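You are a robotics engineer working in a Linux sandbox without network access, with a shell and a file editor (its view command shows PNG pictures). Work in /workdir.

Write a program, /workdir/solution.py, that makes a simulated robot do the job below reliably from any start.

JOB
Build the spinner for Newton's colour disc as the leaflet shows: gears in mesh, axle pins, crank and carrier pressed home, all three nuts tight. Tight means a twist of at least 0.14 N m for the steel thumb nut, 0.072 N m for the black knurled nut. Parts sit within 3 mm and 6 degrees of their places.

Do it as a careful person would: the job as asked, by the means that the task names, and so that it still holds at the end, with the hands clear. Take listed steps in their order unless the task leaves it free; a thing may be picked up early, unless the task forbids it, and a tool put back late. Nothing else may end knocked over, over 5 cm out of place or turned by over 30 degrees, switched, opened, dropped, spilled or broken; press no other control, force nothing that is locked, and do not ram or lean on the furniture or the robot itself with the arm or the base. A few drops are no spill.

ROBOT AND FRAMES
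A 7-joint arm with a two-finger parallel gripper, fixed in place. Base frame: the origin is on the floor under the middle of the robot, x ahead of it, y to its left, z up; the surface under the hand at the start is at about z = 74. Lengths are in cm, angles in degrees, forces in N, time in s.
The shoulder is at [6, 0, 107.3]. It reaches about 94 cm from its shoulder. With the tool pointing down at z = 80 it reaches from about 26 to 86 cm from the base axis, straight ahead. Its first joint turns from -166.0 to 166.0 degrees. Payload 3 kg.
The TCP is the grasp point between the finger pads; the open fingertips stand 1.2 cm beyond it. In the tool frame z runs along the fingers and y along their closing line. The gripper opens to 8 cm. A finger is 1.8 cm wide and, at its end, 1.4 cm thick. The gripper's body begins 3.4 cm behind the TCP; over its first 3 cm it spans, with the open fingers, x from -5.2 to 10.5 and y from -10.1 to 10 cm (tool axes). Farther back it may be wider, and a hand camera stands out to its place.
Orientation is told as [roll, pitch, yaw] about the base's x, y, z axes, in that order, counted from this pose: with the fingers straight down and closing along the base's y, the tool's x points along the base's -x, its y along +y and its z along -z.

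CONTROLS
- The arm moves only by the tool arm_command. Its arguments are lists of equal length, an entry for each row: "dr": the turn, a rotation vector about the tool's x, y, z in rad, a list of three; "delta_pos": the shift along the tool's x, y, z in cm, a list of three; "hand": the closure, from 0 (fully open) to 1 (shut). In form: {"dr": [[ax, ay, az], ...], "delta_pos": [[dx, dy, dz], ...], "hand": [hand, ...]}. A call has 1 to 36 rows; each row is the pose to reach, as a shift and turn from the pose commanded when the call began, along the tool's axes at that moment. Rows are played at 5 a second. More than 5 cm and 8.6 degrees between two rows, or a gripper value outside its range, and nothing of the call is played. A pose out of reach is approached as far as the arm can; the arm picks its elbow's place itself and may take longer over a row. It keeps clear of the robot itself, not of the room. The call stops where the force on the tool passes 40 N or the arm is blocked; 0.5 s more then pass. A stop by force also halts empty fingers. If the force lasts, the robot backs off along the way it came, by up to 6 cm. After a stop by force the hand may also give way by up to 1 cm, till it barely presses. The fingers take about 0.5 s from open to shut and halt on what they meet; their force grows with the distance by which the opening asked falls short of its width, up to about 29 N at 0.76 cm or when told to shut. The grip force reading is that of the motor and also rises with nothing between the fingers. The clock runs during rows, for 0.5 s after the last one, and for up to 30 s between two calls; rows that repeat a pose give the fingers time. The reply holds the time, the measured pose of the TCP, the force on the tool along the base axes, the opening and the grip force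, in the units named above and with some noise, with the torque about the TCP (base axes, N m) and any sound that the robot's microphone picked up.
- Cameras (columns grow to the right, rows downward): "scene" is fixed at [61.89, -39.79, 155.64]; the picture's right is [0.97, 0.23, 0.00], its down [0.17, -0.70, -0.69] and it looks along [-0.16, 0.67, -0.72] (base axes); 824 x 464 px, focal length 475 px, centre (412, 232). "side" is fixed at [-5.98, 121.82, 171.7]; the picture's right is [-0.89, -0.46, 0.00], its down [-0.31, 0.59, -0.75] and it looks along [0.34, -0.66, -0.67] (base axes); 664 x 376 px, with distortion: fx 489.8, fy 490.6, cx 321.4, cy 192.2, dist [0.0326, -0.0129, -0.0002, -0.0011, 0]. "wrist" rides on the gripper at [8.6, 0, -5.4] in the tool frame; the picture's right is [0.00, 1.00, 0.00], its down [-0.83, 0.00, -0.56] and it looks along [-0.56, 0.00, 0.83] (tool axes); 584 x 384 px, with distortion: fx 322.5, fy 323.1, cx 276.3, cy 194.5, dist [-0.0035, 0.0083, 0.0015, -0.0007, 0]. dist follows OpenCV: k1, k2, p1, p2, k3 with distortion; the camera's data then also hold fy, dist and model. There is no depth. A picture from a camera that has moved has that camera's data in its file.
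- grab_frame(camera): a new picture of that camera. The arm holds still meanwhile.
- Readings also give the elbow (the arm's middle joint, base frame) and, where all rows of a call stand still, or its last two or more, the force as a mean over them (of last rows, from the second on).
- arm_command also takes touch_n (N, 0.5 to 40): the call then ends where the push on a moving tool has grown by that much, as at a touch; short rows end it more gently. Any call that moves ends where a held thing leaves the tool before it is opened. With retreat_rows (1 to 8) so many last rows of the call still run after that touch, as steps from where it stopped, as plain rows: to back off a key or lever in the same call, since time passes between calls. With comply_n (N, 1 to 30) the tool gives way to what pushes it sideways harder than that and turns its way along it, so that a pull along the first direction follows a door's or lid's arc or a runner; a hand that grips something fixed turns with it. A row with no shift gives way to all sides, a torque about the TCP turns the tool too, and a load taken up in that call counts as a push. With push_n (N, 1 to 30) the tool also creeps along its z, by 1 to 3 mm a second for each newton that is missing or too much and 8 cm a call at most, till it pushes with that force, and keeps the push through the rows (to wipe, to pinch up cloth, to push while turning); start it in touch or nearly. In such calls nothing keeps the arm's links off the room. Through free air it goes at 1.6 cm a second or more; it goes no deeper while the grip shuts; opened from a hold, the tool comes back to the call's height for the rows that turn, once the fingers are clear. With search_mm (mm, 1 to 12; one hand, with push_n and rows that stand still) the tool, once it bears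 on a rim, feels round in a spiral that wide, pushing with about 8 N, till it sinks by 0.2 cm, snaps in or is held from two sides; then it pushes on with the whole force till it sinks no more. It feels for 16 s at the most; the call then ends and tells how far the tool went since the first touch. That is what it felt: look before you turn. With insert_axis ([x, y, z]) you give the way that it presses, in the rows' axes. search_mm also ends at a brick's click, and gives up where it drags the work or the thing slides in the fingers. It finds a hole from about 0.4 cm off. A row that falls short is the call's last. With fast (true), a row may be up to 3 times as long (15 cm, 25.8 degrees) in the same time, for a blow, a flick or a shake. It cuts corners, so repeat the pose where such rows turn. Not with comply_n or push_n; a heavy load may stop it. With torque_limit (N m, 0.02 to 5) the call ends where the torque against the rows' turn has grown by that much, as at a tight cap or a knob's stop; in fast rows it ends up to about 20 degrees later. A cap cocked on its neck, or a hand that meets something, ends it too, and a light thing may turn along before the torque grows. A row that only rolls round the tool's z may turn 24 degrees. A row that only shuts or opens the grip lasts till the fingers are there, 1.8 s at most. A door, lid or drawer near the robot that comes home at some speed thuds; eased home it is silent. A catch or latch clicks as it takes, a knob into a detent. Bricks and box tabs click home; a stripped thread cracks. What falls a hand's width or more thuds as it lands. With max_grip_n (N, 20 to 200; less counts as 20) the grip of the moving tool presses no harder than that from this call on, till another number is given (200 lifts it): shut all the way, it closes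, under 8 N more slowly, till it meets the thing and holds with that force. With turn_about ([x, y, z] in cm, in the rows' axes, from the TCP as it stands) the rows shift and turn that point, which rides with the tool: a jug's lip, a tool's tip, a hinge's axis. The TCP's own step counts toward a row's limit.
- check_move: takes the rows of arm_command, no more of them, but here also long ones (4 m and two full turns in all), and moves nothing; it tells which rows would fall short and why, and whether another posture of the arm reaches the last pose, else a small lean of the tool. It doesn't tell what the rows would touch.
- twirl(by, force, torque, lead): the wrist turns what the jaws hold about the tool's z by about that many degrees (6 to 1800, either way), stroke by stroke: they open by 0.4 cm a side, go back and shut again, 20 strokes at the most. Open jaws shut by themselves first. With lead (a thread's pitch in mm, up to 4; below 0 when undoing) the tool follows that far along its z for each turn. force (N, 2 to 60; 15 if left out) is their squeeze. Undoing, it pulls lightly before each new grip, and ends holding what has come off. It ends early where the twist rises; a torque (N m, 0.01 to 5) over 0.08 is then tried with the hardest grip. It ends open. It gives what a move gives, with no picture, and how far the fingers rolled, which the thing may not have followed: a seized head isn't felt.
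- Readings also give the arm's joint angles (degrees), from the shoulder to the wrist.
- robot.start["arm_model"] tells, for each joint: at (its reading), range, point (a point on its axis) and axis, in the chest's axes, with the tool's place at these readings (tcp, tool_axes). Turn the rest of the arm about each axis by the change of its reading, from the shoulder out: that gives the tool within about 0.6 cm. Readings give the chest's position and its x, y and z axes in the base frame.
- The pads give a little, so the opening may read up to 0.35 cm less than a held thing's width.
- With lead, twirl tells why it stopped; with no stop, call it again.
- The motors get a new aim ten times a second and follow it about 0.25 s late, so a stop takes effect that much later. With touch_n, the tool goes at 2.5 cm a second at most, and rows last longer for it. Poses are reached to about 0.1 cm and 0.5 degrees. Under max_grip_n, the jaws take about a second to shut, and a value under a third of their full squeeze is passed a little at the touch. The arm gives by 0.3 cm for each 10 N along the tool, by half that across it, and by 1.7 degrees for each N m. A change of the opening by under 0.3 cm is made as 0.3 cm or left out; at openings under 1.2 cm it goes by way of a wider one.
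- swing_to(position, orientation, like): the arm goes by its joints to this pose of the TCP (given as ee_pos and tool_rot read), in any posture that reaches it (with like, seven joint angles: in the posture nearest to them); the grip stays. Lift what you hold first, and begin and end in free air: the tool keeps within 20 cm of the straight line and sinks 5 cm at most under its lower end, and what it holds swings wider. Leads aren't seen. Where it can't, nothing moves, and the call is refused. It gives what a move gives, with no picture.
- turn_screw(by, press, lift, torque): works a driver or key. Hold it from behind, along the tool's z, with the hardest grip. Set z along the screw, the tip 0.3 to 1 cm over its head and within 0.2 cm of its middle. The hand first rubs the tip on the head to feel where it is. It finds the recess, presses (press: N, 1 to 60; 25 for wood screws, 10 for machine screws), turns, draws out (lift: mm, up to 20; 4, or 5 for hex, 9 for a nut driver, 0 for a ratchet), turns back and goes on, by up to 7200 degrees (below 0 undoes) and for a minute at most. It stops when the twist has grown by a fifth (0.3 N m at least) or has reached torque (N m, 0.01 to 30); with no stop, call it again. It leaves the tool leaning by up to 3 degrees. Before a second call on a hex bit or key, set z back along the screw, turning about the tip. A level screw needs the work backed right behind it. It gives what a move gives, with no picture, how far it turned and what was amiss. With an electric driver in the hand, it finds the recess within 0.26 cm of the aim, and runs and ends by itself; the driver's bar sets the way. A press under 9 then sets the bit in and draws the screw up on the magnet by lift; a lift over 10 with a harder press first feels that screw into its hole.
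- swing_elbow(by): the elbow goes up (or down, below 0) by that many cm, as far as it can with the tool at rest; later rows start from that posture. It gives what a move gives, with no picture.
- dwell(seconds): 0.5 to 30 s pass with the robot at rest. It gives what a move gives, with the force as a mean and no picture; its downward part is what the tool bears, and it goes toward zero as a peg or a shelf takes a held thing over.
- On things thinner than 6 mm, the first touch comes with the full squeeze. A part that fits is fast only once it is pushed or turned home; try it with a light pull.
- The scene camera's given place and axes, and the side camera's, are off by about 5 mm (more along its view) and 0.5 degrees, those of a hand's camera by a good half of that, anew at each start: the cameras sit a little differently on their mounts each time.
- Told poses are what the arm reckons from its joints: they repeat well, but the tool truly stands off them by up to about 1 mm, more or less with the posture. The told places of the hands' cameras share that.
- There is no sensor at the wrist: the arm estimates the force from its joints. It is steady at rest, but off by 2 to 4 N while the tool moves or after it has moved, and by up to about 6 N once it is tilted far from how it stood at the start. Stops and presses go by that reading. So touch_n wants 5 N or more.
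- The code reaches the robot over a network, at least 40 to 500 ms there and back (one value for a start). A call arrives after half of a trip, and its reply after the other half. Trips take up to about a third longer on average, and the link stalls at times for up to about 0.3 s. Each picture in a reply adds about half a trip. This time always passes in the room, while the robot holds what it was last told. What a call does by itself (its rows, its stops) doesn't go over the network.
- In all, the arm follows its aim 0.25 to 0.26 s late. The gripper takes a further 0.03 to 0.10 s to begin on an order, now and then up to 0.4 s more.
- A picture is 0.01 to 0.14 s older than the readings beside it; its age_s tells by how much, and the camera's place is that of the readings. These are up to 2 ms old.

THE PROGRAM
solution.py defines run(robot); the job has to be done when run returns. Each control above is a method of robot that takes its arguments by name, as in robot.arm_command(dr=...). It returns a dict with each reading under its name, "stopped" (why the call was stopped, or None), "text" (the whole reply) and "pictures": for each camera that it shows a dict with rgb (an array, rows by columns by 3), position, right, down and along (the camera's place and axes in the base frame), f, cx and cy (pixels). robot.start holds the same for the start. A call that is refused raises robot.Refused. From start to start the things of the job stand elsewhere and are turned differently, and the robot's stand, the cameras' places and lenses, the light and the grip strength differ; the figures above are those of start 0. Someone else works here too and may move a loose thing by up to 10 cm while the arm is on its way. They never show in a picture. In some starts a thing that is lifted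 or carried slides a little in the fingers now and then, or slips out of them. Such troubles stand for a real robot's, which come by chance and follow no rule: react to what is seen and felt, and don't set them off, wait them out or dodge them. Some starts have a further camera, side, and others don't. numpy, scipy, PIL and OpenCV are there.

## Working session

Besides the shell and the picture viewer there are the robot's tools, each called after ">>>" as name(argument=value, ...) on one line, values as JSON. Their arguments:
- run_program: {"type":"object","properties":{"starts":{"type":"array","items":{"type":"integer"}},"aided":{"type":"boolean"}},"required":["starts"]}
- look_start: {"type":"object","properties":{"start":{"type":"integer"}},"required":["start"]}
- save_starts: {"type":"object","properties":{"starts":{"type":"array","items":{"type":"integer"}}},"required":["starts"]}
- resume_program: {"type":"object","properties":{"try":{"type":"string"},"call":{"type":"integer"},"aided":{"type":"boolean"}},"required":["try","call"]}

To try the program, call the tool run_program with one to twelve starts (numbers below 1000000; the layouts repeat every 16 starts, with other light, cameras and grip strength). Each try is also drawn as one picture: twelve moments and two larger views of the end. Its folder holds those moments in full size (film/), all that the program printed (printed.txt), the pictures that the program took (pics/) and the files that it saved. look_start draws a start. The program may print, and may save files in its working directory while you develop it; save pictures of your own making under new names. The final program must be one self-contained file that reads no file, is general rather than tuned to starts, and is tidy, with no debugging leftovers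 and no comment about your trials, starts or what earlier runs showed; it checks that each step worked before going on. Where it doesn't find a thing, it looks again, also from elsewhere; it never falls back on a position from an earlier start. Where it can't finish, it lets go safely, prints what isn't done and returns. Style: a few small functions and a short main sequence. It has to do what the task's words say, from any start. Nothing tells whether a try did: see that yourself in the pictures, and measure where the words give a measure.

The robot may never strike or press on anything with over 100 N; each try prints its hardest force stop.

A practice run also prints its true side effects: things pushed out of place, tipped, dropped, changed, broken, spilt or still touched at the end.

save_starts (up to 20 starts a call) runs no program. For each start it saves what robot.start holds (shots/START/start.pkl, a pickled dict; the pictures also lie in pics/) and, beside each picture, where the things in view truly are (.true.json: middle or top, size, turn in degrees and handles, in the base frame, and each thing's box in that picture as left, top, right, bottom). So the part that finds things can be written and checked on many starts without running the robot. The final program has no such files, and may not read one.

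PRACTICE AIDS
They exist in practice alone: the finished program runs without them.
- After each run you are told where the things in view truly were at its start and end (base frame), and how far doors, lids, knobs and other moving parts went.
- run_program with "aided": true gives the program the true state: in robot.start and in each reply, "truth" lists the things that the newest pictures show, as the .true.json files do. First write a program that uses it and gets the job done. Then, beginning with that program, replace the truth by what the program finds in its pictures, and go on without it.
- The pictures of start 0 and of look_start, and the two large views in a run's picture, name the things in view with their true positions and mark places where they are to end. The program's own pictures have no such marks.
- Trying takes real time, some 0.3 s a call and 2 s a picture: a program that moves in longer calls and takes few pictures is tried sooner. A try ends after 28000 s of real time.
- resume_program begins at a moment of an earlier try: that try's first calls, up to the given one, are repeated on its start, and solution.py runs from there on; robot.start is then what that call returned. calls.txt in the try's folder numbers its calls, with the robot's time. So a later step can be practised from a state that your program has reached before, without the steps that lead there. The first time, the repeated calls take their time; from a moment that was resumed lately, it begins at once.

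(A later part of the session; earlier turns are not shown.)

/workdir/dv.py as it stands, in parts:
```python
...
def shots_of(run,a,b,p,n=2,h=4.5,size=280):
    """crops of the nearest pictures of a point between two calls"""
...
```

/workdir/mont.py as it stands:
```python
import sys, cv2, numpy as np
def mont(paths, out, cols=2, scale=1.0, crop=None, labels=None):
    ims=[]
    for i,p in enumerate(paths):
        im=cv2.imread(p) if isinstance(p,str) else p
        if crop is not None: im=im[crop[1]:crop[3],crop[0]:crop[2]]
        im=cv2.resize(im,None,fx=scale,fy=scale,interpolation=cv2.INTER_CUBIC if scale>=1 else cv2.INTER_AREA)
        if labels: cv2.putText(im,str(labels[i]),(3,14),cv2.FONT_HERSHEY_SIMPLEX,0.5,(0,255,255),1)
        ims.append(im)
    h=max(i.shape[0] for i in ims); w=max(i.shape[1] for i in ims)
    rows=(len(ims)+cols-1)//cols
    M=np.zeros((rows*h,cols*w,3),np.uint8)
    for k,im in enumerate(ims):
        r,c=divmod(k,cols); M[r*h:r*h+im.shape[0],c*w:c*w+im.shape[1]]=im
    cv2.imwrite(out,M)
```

```bash
cd /workdir && v() { echo "--$1"; sh lg2.sh 021_start$1 $2 $3 | cut -c1-165 | grep -v "carry\|press\|wiggle\|^[0-9]* == " | head -${4:-12}; }; v 65 138 999 14; v 67 125 999 5; v 69 114 999 7; v 71 164 999 12; v 74 49 999 8; v 75 269 999 8; v 77 35 999 30; v 79 225 999 12
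```

```text
--65
138 DROPPED at [57.29 33.05 88.] 11 of 15 #252 t=447.9
  (1 leads; last 0 76.45 [67.19 36.06 0.] 0.56)
142 examine [70.59 37.06 0.] | 0: +0.00 0.64 | 90: +0.00 0.26 | 54: +0.00 0.41 | 180: +0.00 0.69
143 scoop [-0.01 0.03 2.28] 4.0 of 2.0 yaw 120 lean 20 #268 t=505.4
144 MISHAP the fingers missed their hold [70.58 37.09 77.13] 4.0 #268 t=505.4
  (1 leads; last 0 76.45 [67.09 36.06 0.] 0.54)
147 examine [70.63 37.06 0.] | 0: +0.00 0.64 | 90: +0.00 0.26 | 54: +0.00 0.40 | 180: +0.00 0.67
148 scoop [-0.01 -0.02 2.49] 4.0 of 2.0 yaw 105 lean 20 #283 t=565.4
149 MISHAP the fingers missed their hold [70.62 37.04 77.34] 4.0 #283 t=565.4
  (1 leads; last 0 76.45 [67.09 36.06 0.] 0.53)
152 examine [70.57 36.99 0.] | 0: +0.00 0.65 | 90: +0.00 0.26 | 54: +0.00 0.40 | 180: +0.00 0.68
153 scoop [0.02 0. 2.34] 4.0 of 2.0 yaw 120 lean 20 #301 t=626.2
154 MISHAP the fingers missed their hold [70.59 36.99 77.19] 4.0 #301 t=626.2
  (1 leads; last 0 76.45 [67.09 36.06 0.] 0.56)
--67
125 DROPPED at [34.15 48.41 85.99] 12 of 20 #244 t=491.7
  (15 leads; last 62 76.45 [42.57 58.02 307.5] 0.24)
145 NOT DONE the crank spindle was not found
146 END [] #286 t=726.5
--69
114 DROPPED at [42.68 61.16 91.] 17 of 20 #212 t=346.1 heard: thud
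  (3 leads; last 90 76.45 [38.14 65.46 210.] 0.54)
120 examine [40.2 67.22 211.5] | 0: +0.00 0.09 | 90: +0.00 0.56 TRUE [53.1, 44.6, 79.0] tilt 0 [40.2, 67.2, 74.7] tilt 90
121 scoop [-0.08 0.05 3.2] 3.58 of 1.6 yaw -2 lean 0 #235 t=411.4
122 MISHAP the fingers missed their hold [40.12 67.27 78.05] 3.58 #235 t=411.4
  (1 leads; last 90 74.0 [40.07 67.49 217.5] 0.4)
125 examine [40.22 67.26 31.5] | 0: +0.00 0.09 | 90: +0.00 0.58 TRUE [53.1, 44.6, 79.0] tilt 0 [40.2, 67.2, 74.7] tilt 90
--71
164 DROPPED at [53.7 29.78 80.58] 7 of 14 #297 t=561.5 the held thing left the tool 
  (1 leads; last 0 76.45 [55.43 12.89 0.] 0.84)
168 examine [55.62 12.89 0.] | 0: +2.20 0.77 | 90: +2.20 0.35 TRUE [55.7, 13.0, 76.9] tilt 0 [61.0, 10.0, 76.9] tilt 0
173 MISHAP stopped in row 7: the held thing left the tool [54.14 25.78 80.51] 0.0 #316 t=613.9 the held thing left the tool 
  (2 leads; last 90 74.0 [52.63 16.95 90.] 0.47)
177 examine [52.49 16.81 166.5] | 0: +0.00 0.23 | 90: +0.00 0.29 TRUE [52.4, 16.7, 75.0] tilt 90 [61.0, 10.0, 76.9] tilt 0
  (5 leads; last 90 74.0 [67.96 47.1 127.5] 0.43)
184 examine [67.81 45.96 135.] | 0: +0.00 0.17 | 90: +0.00 0.29 TRUE [52.4, 16.7, 75.0] tilt 90 [61.0, 10.0, 76.9] tilt 0
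  (9 leads; last 90 74.0 [46.35 -3.18 180.] 0.44)
198 examine [49.8 -2.25 225.] | 0: +0.00 0.12 | 90: +0.00 0.27 TRUE [52.4, 16.7, 75.0] tilt 90 [61.0, 10.0, 76.9] tilt 0
  (1 leads; last 90 74.0 [45.45 -1.17 195.] 0.34)
200 examine [48.6 -0.88 223.5] | 0: +0.00 0.15 | 90: +0.00 0.28 TRUE [52.4, 16.7, 75.0] tilt 90 [61.0, 10.0, 76.9] tilt 0
--74
49 DROPPED at [56.33 42.74 91.] 15 of 18 #80 t=134.7
  (1 leads; last 100 76.45 [60.34 40.12 330.] 0.51)
53 examine [60.13 39.99 328.5] | 0: +0.00 0.17 | 100: +2.70 0.45 TRUE [59.6, 40.5, 77.9] tilt 100
54 scoop [0.1 0.07 0.72] 0.68 of 0.8 yaw 127 lean 20 #97 t=201.2
56 lay [16.4 64.72 77.77] 98.23 0.68
57 lower [-0. 0.06 1.47] [-2.3 1.6 0.] #99 t=211.3 touch
58 examine [12.85 64.01 334.5] | 0: +0.00 0.04 | 100: +0.00 0.07 TRUE [-8.9, 60.1, 1.2] tilt 100
59 MISHAP the disc spindle is not where it was laid [16.5 64.79 91.5] 8.01 #108 t=225.6
--75
269 DROPPED at [60.59 30.79 90.03] 6 of 10 #572 t=1564.5 
  (1 leads; last 0 74.0 [63.94 25.6 0.] 0.57)
273 examine [64.88 25.25 303.] | 0: +0.00 0.42 | 63: +0.00 0.24 | 119: +0.00 0.54 TRUE
274 scoop [-0.04 -0.04 0.01] 3.28 of 3.4 yaw 115 lean 0 #592 t=1633.8 
276 lay [20.1 65.89 77.84] 99.93 3.28
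277 lower [-0.08 -0.03 1.49] [0.9 -0.8 0.3] #594 t=1644.3  | touch
278 examine [20.16 66.49 178.5] | 0: +2.20 0.44 | 63: +2.20 0.15 | 119: +2.20 0.54 TRUE
279 scoop [-0.04 -0. -0.04] 3.25 of 3.4 yaw 101 lean 45 #607 t=1699.6 
--77
35 DROPPED at [32.78 58.99 83.52] 3 of 19 #57 t=148.2
  (1 leads; last 96 74.0 [39.29 60.79 307.5] 0.51)
39 examine [38.49 59.26 303.] | 0: +2.20 0.07 | 96: +2.20 0.48 TRUE [25.2, 66.6, 78.0] tilt 0 [38.4, 59.7, 76.8] tilt 96
40 scoop [-0.05 0.01 0.43] 0.46 of 0.6 yaw 77 lean 0 #74 t=213.7
42 lay [56.78 37.74 77.98] 98.82 0.46
43 lower [-0.13 -0.09 3.28] [1.4 -0.8 4.] #77 t=223.3 touch
44 examine [57.39 38.9 151.5] | 0: +2.70 0.06 | 96: +2.70 0.57 TRUE [25.2, 66.6, 78.0] tilt 0 [58.1, 38.5, 77.3] tilt 96
45 scoop [0. -0.02 1.52] 2.64 of 0.6 yaw 113 lean 45 #94 t=278.4
46 MISHAP the fingers missed their hold [56.26 39.49 79.84] 2.64 #94 t=278.4
  (1 leads; last 96 76.45 [57.55 38.93 150.] 0.63)
49 examine [57.41 38.87 151.5] | 0: +2.70 0.06 | 96: +2.70 0.57 TRUE [25.2, 66.6, 78.0] tilt 0 [58.1, 38.5, 77.3] tilt 96
50 scoop [-0.02 0.01 0.46] 0.46 of 0.6 yaw 129 lean 0 #113 t=347.4
52 lay [56.71 37.78 78.01] 98.76 0.46
53 lower [0.02 0.08 3.28] [0.8 -0.6 1.4] #115 t=352.0 touch
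54 examine [55.19 36.76 117.] | 0: +0.90 0.18 | 96: +2.70 0.51 TRUE [25.2, 66.6, 78.0] tilt 0 [55.6, 36.1, 77.3] tilt 96
55 scoop [-0.02 0.03 0.01] 0.49 of 0.6 yaw 79 lean 45 #130 t=411.9
57 MISHAP stopped in row 5: the held thing left the tool [50.74 41.38 81.23] 0.0 #131 t=413.4 the held thing left the tool 
  (1 leads; last 96 76.45 [54.62 37.97 112.5] 0.45)
60 examine [54.22 38.03 115.5] | 0: +2.70 0.12 | 96: +2.70 0.54 TRUE [25.2, 66.6, 78.0] tilt 0 [54.7, 37.3, 77.3] tilt 96
61 scoop [0.02 0.02 0.41] 0.49 of 0.6 yaw 76 lean 0 #147 t=481.1
63 lay [55.82 38.69 77.96] 97.61 0.49
64 lower [-0.03 0.04 3.29] [-0.1 0.6 0.5] #149 t=485.2 touch
65 examine [56.72 37.82 135.] | 0: +2.70 0.09 | 96: +2.70 0.58 TRUE [25.2, 66.6, 78.0] tilt 0 [57.4, 37.3, 77.3] tilt 96
66 scoop [0. 0.04 2.2] 2.55 of 0.6 yaw 97 lean 45 #162 t=541.9 stops so far: 1
67 MISHAP the fingers missed their hold [55.81 38.78 80.52] 2.55 #162 t=541.9 stops so far: 1
  (1 leads; last 96 76.45 [56.84 37.76 135.] 0.54)
70 examine [56.71 37.82 135.] | 0: +2.70 0.08 | 96: +2.70 0.57 TRUE [25.2, 66.6, 78.0] tilt 0 [57.4, 37.3, 77.3] tilt 96
71 scoop [0.03 -0.04 0.42] 0.49 of 0.6 yaw 81 lean 0 #180 t=609.5 stops so far: 1
73 lay [60.49 42.25 77.97] 97.29 0.49
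74 lower [0.01 0.02 1.45] [-1.2 -2.2 0.9] #182 t=615.1 stops so far: 1 | touch
--79
225 DROPPED at [61.28 40.02 82.6] 11 of 20 #499 t=1280.6
  (1 leads; last 0 76.45 [61.98 31.3 0.] 0.48)
229 examine [64.84 28.14 235.5] | 0: +0.00 0.11 | 90: +0.00 0.58 TRUE [53.8, 34.6, 79.0] tilt 0 [64.8, 28.2, 74.7] tilt 90
230 scoop [0.04 0.03 2.77] 3.58 of 1.6 yaw 29 lean 0 #515 t=1332.5
231 MISHAP the fingers missed their hold [65.62 29.25 77.62] 3.58 #515 t=1332.5
  (1 leads; last 0 76.45 [61.98 31.3 0.] 0.47)
234 examine [64.84 28.15 52.5] | 0: +0.00 0.10 | 90: +0.00 0.63 TRUE [53.8, 34.6, 79.0] tilt 0 [64.8, 28.2, 74.7] tilt 90
235 scoop [0. -0.03 2.76] 3.65 of 1.6 yaw 42 lean 0 #533 t=1386.8
236 MISHAP the fingers missed their hold [65.33 28.75 77.61] 3.65 #533 t=1386.8
  (1 leads; last 0 76.45 [61.98 31.3 0.] 0.48)
239 examine [64.84 28.15 235.5] | 0: +0.00 0.11 | 90: +0.00 0.57 TRUE [53.8, 34.6, 79.0] tilt 0 [64.8, 28.2, 74.7] tilt 90
240 scoop [-0.02 -0. 6.98] 3.65 of 1.6 yaw 30 lean 20 #547 t=1435.2
```

```bash
cd /workdir && v() { echo "--$1"; sh lg2.sh 021_start$1 $2 $3 | cut -c1-200 | grep -v "press\|wiggle\|^[0-9]* == " | head -${4:-12}; }; v 69 126 999 4; v 75 280 999 4; python3 - <<'E'
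from dv import *
ims=[]
for r,a,b,p,h in (('64',46,173,(33.1,44.3,76),7),('65',252,268,(70.6,37,75),6),('67',244,286,(33.8,39.6,77),8),('69',212,235,(40.2,67.2,74.7),7),('70',109,383,(3,62,77),9),('71',316,340,(52.4,16.7,75),5),('79',499,515,(64.8,28.2,74.7),7),('77',74,94,(58,38.5,77),7)):
    s=shots_of('021_start'+r,a,b,np.array(p),1,h,300); ims+=s
mont(ims,'v/m.png',4)
E
```

```text
--69
126 MISHAP the arm did not reach its pose [39.69 66.59 91.47] 3.6 #248 t=454.4 out of reach, approached as far as the arm can: row 1 (row 1: the arm is stretched; short by 0.2 cm and 6.0 degrees)
127 MISHAP the arm did not reach its pose [39.6 66.23 94.66] 8.0 #251 t=458.2 out of reach, approached as far as the arm can: row 2 (row 2: the arm is stretched; short by 1.3 cm and 0.0 degrees)
128 MISHAP the arm did not reach its pose [39.38 65.97 97.15] 8.0 #254 t=461.1 out of reach, approached as far as the arm can: row 2 (row 2: the arm is stretched; short by 1.3 cm and 0.0 degrees)
129 MISHAP the arm did not reach its pose [39.21 65.58 99.65] 8.0 #257 t=464.0 out of reach, approached as far as the arm can: row 2 (row 2: the arm is stretched; short by 1.3 cm and 0.0 degrees)
--75
280 carry 22 [80 81 81 81 81 81 81 81 81 82 82 82 81 81 81 81 81 81 81 81 81 82]
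281 set down False [15.39 59.42 78.34] yaw -30 lean -45 of -60 3.25
283 MISHAP the arm did not reach its pose [15.27 59.2 91.44] 8.01 #618 t=1721.2 out of reach, approached as far as the arm can: row 4 (row 4: joint 5, 6 at its end (1 is at the shoulder); short by 0.1
284 MISHAP the arm did not reach its pose [15.44 58.83 92.9] 8.01 #621 t=1723.6 out of reach, approached as far as the arm can: row 2 (row 2: joint 5, 6 at its end (1 is at the shoulder); short by 1.7
```

View /workdir/v/m.png

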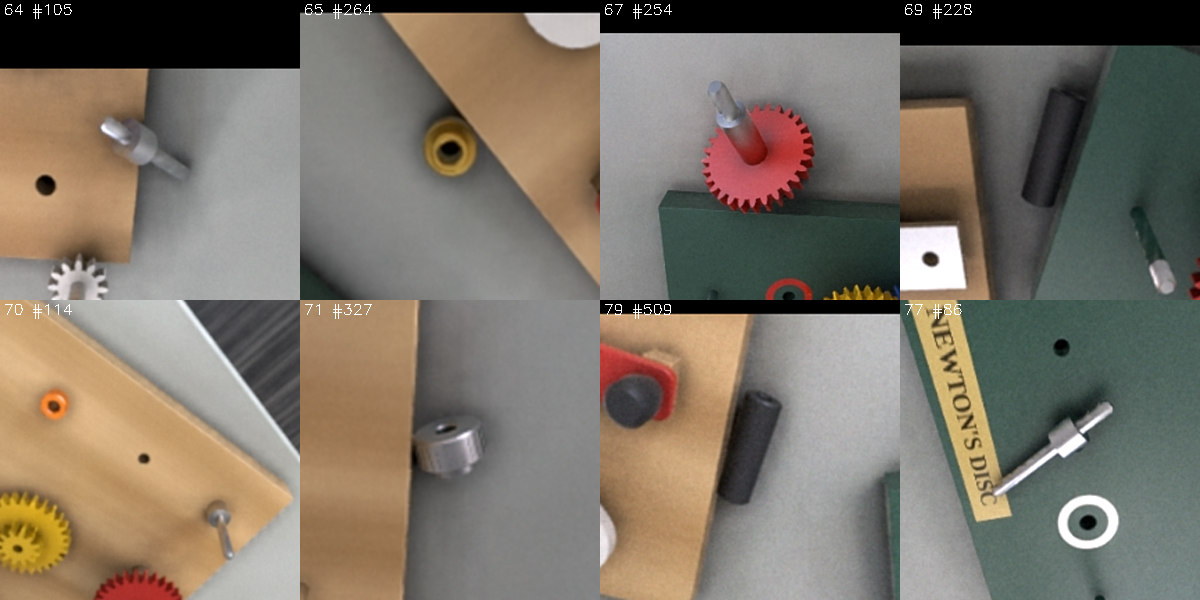

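```bash
cd /workdir && cp -r src src_v6 && ls && wc -l src/*.py && cat build.sh
```

```text
__pycache__
build.sh
cal1.py
cases.py
dv.py
ed.py
geo.py
lay.py
layouts.pkl
lg.sh
lg2.sh
lib0.py
m2.py
m3.py
m4.py
meas.py
mkset.py
mock.py
mont.py
p4.npy
pics
rs.py
runs
set.pkl
shots
solution.py
src
src_v1
src_v2
src_v3
src_v4
src_v4pre
src_v5
src_v6
st.py
start0
t1.py
t10.py
t11.py
t12.py
t13.py
t14.py
t15.py
t16.py
t17.py
t18.py
t2.py
t20.py
t3.py
t4.py
t5.py
t6.py
t7.py
t8.py
t9.py
v
vis.py
x1.py
x2.py
x3.py
x4.py
x5.py
x6.py
x7.py
x7_head.py
x7_plan.py
x8.py
  300 src/a_model.py
  242 src/b_vision.py
  194 src/c_arm.py
  924 src/d_job.py
   66 src/z_debug.py
 1726 total
cat src/a_model.py src/b_vision.py src/c_arm.py src/d_job.py src/z_debug.py $1 > solution.py; python3 -m py_compile solution.py
```

```bash
cd /workdir && cat src/a_model.py
```

```text
"""Builds the spinner for Newton's colour disc, step by step as the leaflet shows.

Lengths are in cm, angles in degrees. A place is (x, y, yaw) in the robot's base frame.
Heights of parts are counted from the top of the board or base that they stand on.
"""
import copy
import functools
import itertools
from dataclasses import dataclass

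import cv2
import numpy as np
from scipy import ndimage
from scipy.optimize import least_squares
from scipy.spatial import KDTree
from scipy.spatial.transform import Rotation

TABLE_Z = 74.0
BOARD_Z = TABLE_Z + 2.2
BASE_Z = TABLE_Z + 2.7
FINGERTIP = 1.25            # beyond the TCP
UP = np.array([0.0, 0.0, 1.0])


class Trouble(Exception):
    """The job can't go on."""


class Mishap(Trouble):
    """A step went wrong and can be tried anew."""


# ---------------------------------------------------------------- shapes of the kit

def turned(points, yaw):
    """Points (x, y or x, y, z) turned about the vertical."""
    out = np.array(points, float)
    c, s = np.cos(np.radians(yaw)), np.sin(np.radians(yaw))
    out[..., :2] = out[..., :2] @ np.array([[c, s], [-s, c]])
    return out


def at(place, points, z=0.0):
    """Points (x, y, z) of a thing's own frame in the base frame."""
    return turned(points, place[2]) + [place[0], place[1], z]


def wrap(angle, period=360.0):
    return (angle + period / 2) % period - period / 2


def ring(radius, z, x=0.0, y=0.0):
    """An outline is an array of rows: a point and the direction of the edge there."""
    a = np.linspace(0, 2 * np.pi, int(np.clip(50 * radius, 16, 90)), endpoint=False)
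    return np.c_[x + radius * np.cos(a), y + radius * np.sin(a), z + 0 * a, -np.sin(a), np.cos(a), 0 * a]


def line(start, end, step=0.3):
    start, way = np.array(start, float), np.subtract(end, start)
    count = max(2, int(np.linalg.norm(way) / step))
    points = start + way * (np.arange(count)[:, None] + 0.5) / count
    return np.c_[points, np.tile(way / np.linalg.norm(way), (count, 1))]


def box(half_x, half_y, z, y=0.0, step=0.3):
    corners = [(-half_x, y - half_y, z), (half_x, y - half_y, z), (half_x, y + half_y, z), (-half_x, y + half_y, z)]
    return np.vstack([line(corners[k - 1], corners[k], step) for k in range(4)])


def teeth(count, z):
    """The flanks of a gear's teeth, with a tooth along x."""
    pitch = 0.1 * count
    foot = 0.175 if count > 20 else 0.135
    flanks = np.vstack([line((pitch + r0, side * w0, z), (pitch + r1, side * w1, z), 0.1) for side in (-1, 1)
                        for r0, w0, r1, w1 in ((-0.2, foot, 0.0, 0.13), (0.0, 0.13, 0.14, 0.07))])
    return np.vstack([np.c_[turned(flanks[:, :3], a), turned(flanks[:, 3:], a)] for a in np.arange(count) * 360 / count])


GREY, WOOD, GREEN = (130, 132, 130), (155, 120, 85), (38, 60, 50)
BLACK, STEEL, WHITE, BRASS = (38, 37, 40), (115, 115, 118), (175, 172, 170), (135, 105, 40)
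RED, ORANGE, YELLOW, BLUE, MOTLEY = (145, 40, 36), (190, 98, 36), (165, 130, 30), (34, 60, 115), (90, 80, 90)
STUD_X, SPINDLE_X, PIN_X = 11.0, 6.06, 2.02


@dataclass
class Face:
    """What a thing shows from above."""
    z: float
    outline: np.ndarray
    skin: np.ndarray            # points that show its colour
    colour: tuple
    period: float = 0.0         # the turn after which it repeats
    skirt: np.ndarray = None    # the lower rim of its wall
    bore: float = 0.0
    gaps = None                 # lines along which it has no edge
    blur = 0.0                  # the size of details that are to be overlooked

    def seen_from(self, eye):
        """The outline, with the side of the lower rim that faces an eye in the thing's own frame."""
        if self.skirt is None:
            return self.outline
        rim = self.skirt[:, :2]
        return np.vstack([self.outline, self.skirt[((eye[:2] - rim) * rim).sum(1) > 0]])


def round_face(z, radius, bore, wall, colour):
    outline = np.vstack([ring(radius, z), ring(bore, z)]) if bore else ring(radius, z)
    return Face(z, outline, ring((radius + max(bore, 0.3)) / 2, z), colour, 0, ring(radius, z - wall) if wall else None, bore)


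def gear_face(count, z, wall, colour):
    return Face(z, teeth(count, z), ring(0.1 * count - 0.45, z), colour, 360 / count, teeth(count, z - wall) if wall else None)


def bridge_face(z):
    holes = [ring(r, z, side * x) for side in (-1, 1) for x, r in ((PIN_X, 0.32), (SPINDLE_X, 0.63), (STUD_X, 0.33))]
    skin = np.vstack([line((-12, y, z), (12, y, z), 1.0) for y in (-1, 1)])
    return Face(z, np.vstack([box(12.3, 1.4, z)] + holes), skin, STEEL, 180)


def crank_face(z):
    nose = ring(0.88, z)
    sides = [line((-3.6, y, z), (0, y, z), 0.2) for y in (-0.88, 0.88)]
    return Face(z, np.vstack([nose[nose[:, 0] > 0]] + sides), line((-2.2, 0, z), (0.5, 0, z)), RED, 360, ring(0.88, 0))


def disc_face(z):
    hub = round_face(z, 1.15, 0.3, 0, BLACK)
    return Face(z, np.vstack([hub.outline, ring(4.9, z - 0.87)]), hub.skin, BLACK)


@dataclass(eq=False)
class Plate:
    """A board or the base."""
    name: str
    half: tuple         # half its length and width
    z: float            # its top in the base frame
    colour: tuple
    handles: list       # the studs or pegs (x, y, width, height of the TCP) by which it can be slid
    marks: tuple = ()   # outlines printed on it
    patches: tuple = ()  # and their colours (x, y, radius, colour)

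    @property
    def face(self):
        skin = box(self.half[0] - 0.6, self.half[1] - 0.3, 0, step=1.0)
        return Face(0, np.vstack([box(*self.half, 0, step=0.5), *self.marks]), skin, self.colour)

    @property
    def top(self):
        """Points all over its top."""
        x, y = np.meshgrid(*[np.linspace(-h, h, int(2 * h) + 1) for h in self.half])
        return np.c_[x.ravel(), y.ravel(), 0 * x.ravel()]

    def gap(self, place, points):
        """The least distance of points (x, y) from the plate at a place; 0 where one is over it."""
        return np.linalg.norm(np.maximum(abs(turned(points - place[:2], -place[2])) - self.half, 0), axis=-1).min()


BASE = Plate("base", (14, 6), BASE_Z, GREEN, [(-STUD_X, 0, 0.6, 3.7), (STUD_X, 0, 0.6, 3.7)],
             (box(5.0, 0.91, 0, y=-4.59, step=0.2), *(ring(r, 0, x) for x in (-SPINDLE_X, SPINDLE_X) for r in (1.03, 1.52))),
             ((-SPINDLE_X, 0, 1.4, RED), (SPINDLE_X, 0, 1.4, WHITE), *((x, -4.6, 0.9, (160, 135, 80)) for x in np.arange(-4, 4.1, 0.5))))
GEAR_BOARD = Plate("gear board", (13, 14), BOARD_Z, WOOD, [(0, -2, 2.4, 1.45)])
NUT_BOARD = Plate("nut board", (12.5, 14), BOARD_Z, WOOD, [(-3, -4, 0.5, 1.45)])
PLATES = [BASE, GEAR_BOARD, NUT_BOARD]
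STUDS = [(-STUD_X, 0.3, 0, 6.6), (STUD_X, 0.3, 0, 6.6)]


@dataclass(eq=False)
class Part:
    name: str
    board: Plate
    home: tuple         # its place on the board
    face: Face
    bulk: list          # the upright cylinders (x, radius, bottom, top) that it fills
    width: float        # where it is gripped
    grip_z: float       # the height of the TCP in the grip
    seat: tuple         # its place along the base, and how much higher it sits there than on the board
    travel: float       # the way from first touch to seat
    play: float = 0.35  # how far from its place on the board it may be

    @property
    def bottom(self):
        return self.bulk[0][2]

    @property
    def top(self):
        return max(top for x, _, _, top in self.bulk if abs(x) < 1)

    @property
    def body(self):
        """Points all over it."""
        return np.vstack(solids(self.bulk, (0, 0, 0), 0))

    def poses(self):
        """The ways in which it can rest on a floor, upright first."""
        return [Pose(self, *way) for way in [(0, [self.grip_z]), *FALLS.get(self.name, [])]]


def gear(name, home, colour, seat, travel):
    return Part(name, GEAR_BOARD, home, gear_face(28, 1.6, 0.8, colour), [(0, 3, 0.8, 1.6), (0, 1.4, 1.6, 2.7)], 2.65, 2.97, seat, travel)


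def spindle(name, home, face, radius, grip_z, seat):
    bulk = [(0, 0.4, -1.7, 0), (0, 0.7, 0, face.z - 0.85), (0, radius, face.z - 0.85, face.z), (0, 0.4, face.z, 7.6)]
    return Part(name, GEAR_BOARD, home, face, bulk, 0.8, grip_z, (seat, 0), 1.7)


PINS = [Part("axle pin", GEAR_BOARD, (x, -10.5), round_face(1.2, 0.7, 0, 1.2, STEEL),
             [(0, 0.3, -1.6, 0), (0, 0.7, 0, 1.2), (0, 0.3, 1.2, 5.15)], 0.6, 2.55, (seat, 0), 1.6)
        for x, seat in ((-3.5, PIN_X), (-9.5, -PIN_X))]
DISC_SPINDLE = spindle("disc spindle", (9, -10.5), gear_face(12, 2.05, 0.85, WHITE), 1.4, 4.7, SPINDLE_X)
SPACER = Part("spacer", GEAR_BOARD, (2.5, -10.5), round_face(0.95, 0.7, 0.33, 0.95, ORANGE), [(0, 0.7, 0, 1)], 1.4, 1.4, (-PIN_X, 1.2), 3.95)
BLUE_GEAR = gear("blue gear", (8.5, -3), BLUE, (PIN_X, 0.4), 3.95)
YELLOW_GEAR = gear("yellow gear", (0, -2), YELLOW, (-PIN_X, 1.4), 2.95)
CRANK_SPINDLE = spindle("crank spindle", (-8.5, -3), gear_face(28, 3.95, 0.85, RED), 3.0, 5.4, -SPINDLE_X)
PILLARS = [Part("pillar", NUT_BOARD, (x, -4), round_face(4.6, 0.8, 0.33, 4.6, BLACK), [(0, 0.8, 0, 4.6)], 1.6, 3.7, (seat, 0), 6.6)
           for x, seat in ((-9, STUD_X), (-3, -STUD_X))]
BRIDGE = Part("bridge", GEAR_BOARD, (0, 8.5), bridge_face(1.6), [(x, 1.5, 1.0, 1.6) for x in np.linspace(-11, 11, 15)],
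              2.8, 1.6, (0, 3.6), 3.0, play=1.5)
BUSHES = [Part("bush", NUT_BOARD, (x, -4), round_face(1.35, 1.0, 0.41, 0.8, BRASS), [(0, 0.6, 0, 0.55), (0, 1, 0.55, 1.35)],
               2.0, 1.92, (seat, 4.65), 2.95) for x, seat in ((3, SPINDLE_X), (9, -SPINDLE_X))]
THUMB_NUTS = [Part("thumb nut", NUT_BOARD, (x, -10.5), round_face(1.38, 1.1, 0.32, 1.38, STEEL), [(0, 1.1, 0, 1.4)],
                   2.2, 1.65, (seat, 5.2), 1.4) for x, seat in ((-9, STUD_X), (-3, -STUD_X))]
CRANK = Part("crank", NUT_BOARD, (-6.4, 3.5), crank_face(2.05),
             [(0, 0.9, 0, 2.05), *((x, 0.89, 1.3, 2.05) for x in (-1.2, -2.4, -3.5)), (-3.5, 0.8, 2.05, 4.5)], 1.8, 2.0, (-SPINDLE_X, 6.2), 1.4)
CARRIER = Part("carrier", NUT_BOARD, (-7.5, 10), round_face(2.2, 1.7, 0, 0.6, WHITE),
               [(0, 0.9, 0, 1.6), (0, 1.7, 1.6, 2.2), (0, 0.3, 2.2, 4.7)], 0.55, 3.55, (SPINDLE_X, 6.2), 1.4)
DISC = Part("colour disc", NUT_BOARD, (5.5, 7), disc_face(2.18), [(0, 5, 1.0, 1.3), (0, 1.15, 1.3, 2.2)],
            2.3, 2.65, (SPINDLE_X, 7.4), 2.5)
BLACK_NUT = Part("black nut", NUT_BOARD, (6, -10.5), round_face(1.38, 1.3, 0.32, 1.38, BLACK), [(0, 1.3, 0, 1.4)],
                 2.6, 1.65, (SPINDLE_X, 9.6), 1.4)
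PARTS = [*PINS, DISC_SPINDLE, SPACER, BLUE_GEAR, YELLOW_GEAR, CRANK_SPINDLE, *PILLARS, BRIDGE, *BUSHES, *THUMB_NUTS,
         CRANK, CARRIER, DISC, BLACK_NUT]
MATES = {BLUE_GEAR: (DISC_SPINDLE, DISC_SPINDLE.face), YELLOW_GEAR: (BLUE_GEAR, gear_face(12, 2.7, 0, BLUE)),
         CRANK_SPINDLE: (YELLOW_GEAR, gear_face(12, 2.7, 0, YELLOW))}
# how parts come to rest after a fall: the angle by which they are tipped over, and where along the axis they are gripped then
FALLS = {"axle pin": [(96, [2.4, 4.4, 3.7])],
         "disc spindle": [(100, [3.6, 4.8, 6.1])],
         "spacer": [(90, [0.8])],
         "crank spindle": [(62, [5.6, 6.1]), (125, [5.6, 6.1])],
         "pillar": [(90, [2.3, 1.0, 3.1])],
         "bush": [(90, [1.1]), (54, [1.1]), (180, [0.9])],
         "thumb nut": [(90, [1.1])],
         "crank": [(21, [1.9], 180), (90, [3.4], 90, -3.5), (90, [3.4], -90, -3.5), (146, [1.2])],
         "carrier": [(63, [3.55]), (119, [1.9])],
         "black nut": [(90, [1.1])]}


class Pose:
    """The face of a part that is spun about its axis and tipped over towards x; its origin is on the floor, under the first grip."""

    def __init__(self, part, tip, grips, spin=0, grip_x=0):
        self.part, self.tip, self.colour = part, tip, part.face.colour
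        self.axes = Rotation.from_euler("zy", [spin, tip], degrees=True).as_matrix()
        self.grips = np.array([(grip_x, 0, z) for z in grips])
        self.width = 2 * max(r for x, r, low, top in part.bulk if x == grip_x and low <= grips[0] <= top) if tip else part.width
        self.lift = -((part.body - self.grips[0]) @ self.axes[2]).min()
        self.z = self.lift if tip else part.face.z - part.bottom
        self.by_face = tip < 30 and part not in (*PINS, *MATES)
        self.period = 360 if tip % 180 else part.face.period * self.by_face
        self.blur = 0.28 * (part in (BLUE_GEAR, YELLOW_GEAR))
        self.outline = self.seen_from(np.array([0, 1, 100]))
        x, radius, bottom, top = max(part.bulk, key=lambda cylinder: cylinder[1])
        wall = np.vstack([ring(0.8 * radius, z)[:, :3] for z in np.linspace(bottom, top, 5)[1:-1]])
        self.skin = self.laid(part.face.skin if self.by_face else wall[wall[:, :2] @ self.axes[2, :2] > -0.01] + [x, 0, 0])
        beyond = [line((0, y, end + 0.4 * way), (0, y, end + 2.4 * way), 0.2)
                  for y in (-0.25, 0.25) for end, way in ((part.bottom, -1), (part.top, 1))]
        self.gaps = self.laid(np.vstack(beyond)) if part.bottom < 0 and not self.by_face else None

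    def laid(self, rows):
        """Points or outline rows of the upright part, in this pose."""
        points = (rows[..., :3] - self.grips[0]) @ self.axes.T + self.lift * UP
        return np.c_[points, rows[:, 3:] @ self.axes.T] if rows.shape[-1] > 3 else points

    def seen_from(self, eye):
        """The walls and rims that an eye sees; on a shaft it is the edges of the gleam that show, on a gear the pitch circle."""
        part, sight = self.part, (eye - self.z * UP) @ self.axes
        if self.by_face:
            return self.laid(part.face.seen_from(sight))
        sight /= np.linalg.norm(sight)
        across = np.cross(UP, sight) / np.linalg.norm(sight[:2])
        bulk = [(x, min(radius, 2.8), bottom, top) for x, radius, bottom, top in part.bulk]
        rows = [ring(part.face.bore, part.top if sight[2] > 0 else part.bottom)] if part.face.bore and abs(sight[2]) > 0.3 else []
        for x, radius, bottom, top in bulk:
            aside = across * radius * (0.6 if radius < 0.5 else 1)
            rows += [line([x, 0, bottom] + side * aside, [x, 0, top] + side * aside, 0.15) for side in (-1, 1)]
            for rim, facing in ((ring(radius, bottom, x), sight[2] < 0), (ring(radius, top, x), sight[2] > 0)):
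                rows.append(rim[facing | (np.cross(rim[:, 3:], UP) @ sight > 0)][::2])
        rows = np.vstack(rows)
        xs, ys, zs = np.moveaxis(rows[:, None, :3] + np.linspace(0.1, 6, 30)[:, None] * sight, -1, 0)
        hidden = [(np.hypot(xs - x, ys) < radius) & (bottom < zs) & (zs < top) for x, radius, bottom, top in bulk if radius > 0.5]
        return self.laid(rows[~np.any(hidden, axis=(0, 2))])


def solids(bulk, place, z):
    """For each cylinder of a thing at its place, points on its rims, wall and top."""
    return [np.vstack([at(place, ring(r, height, x)[::3, :3], z)
                       for r, height in [(radius / 2, top)] + [(radius, h) for h in np.linspace(bottom, top, 6)]])
            for x, radius, bottom, top in bulk]
```

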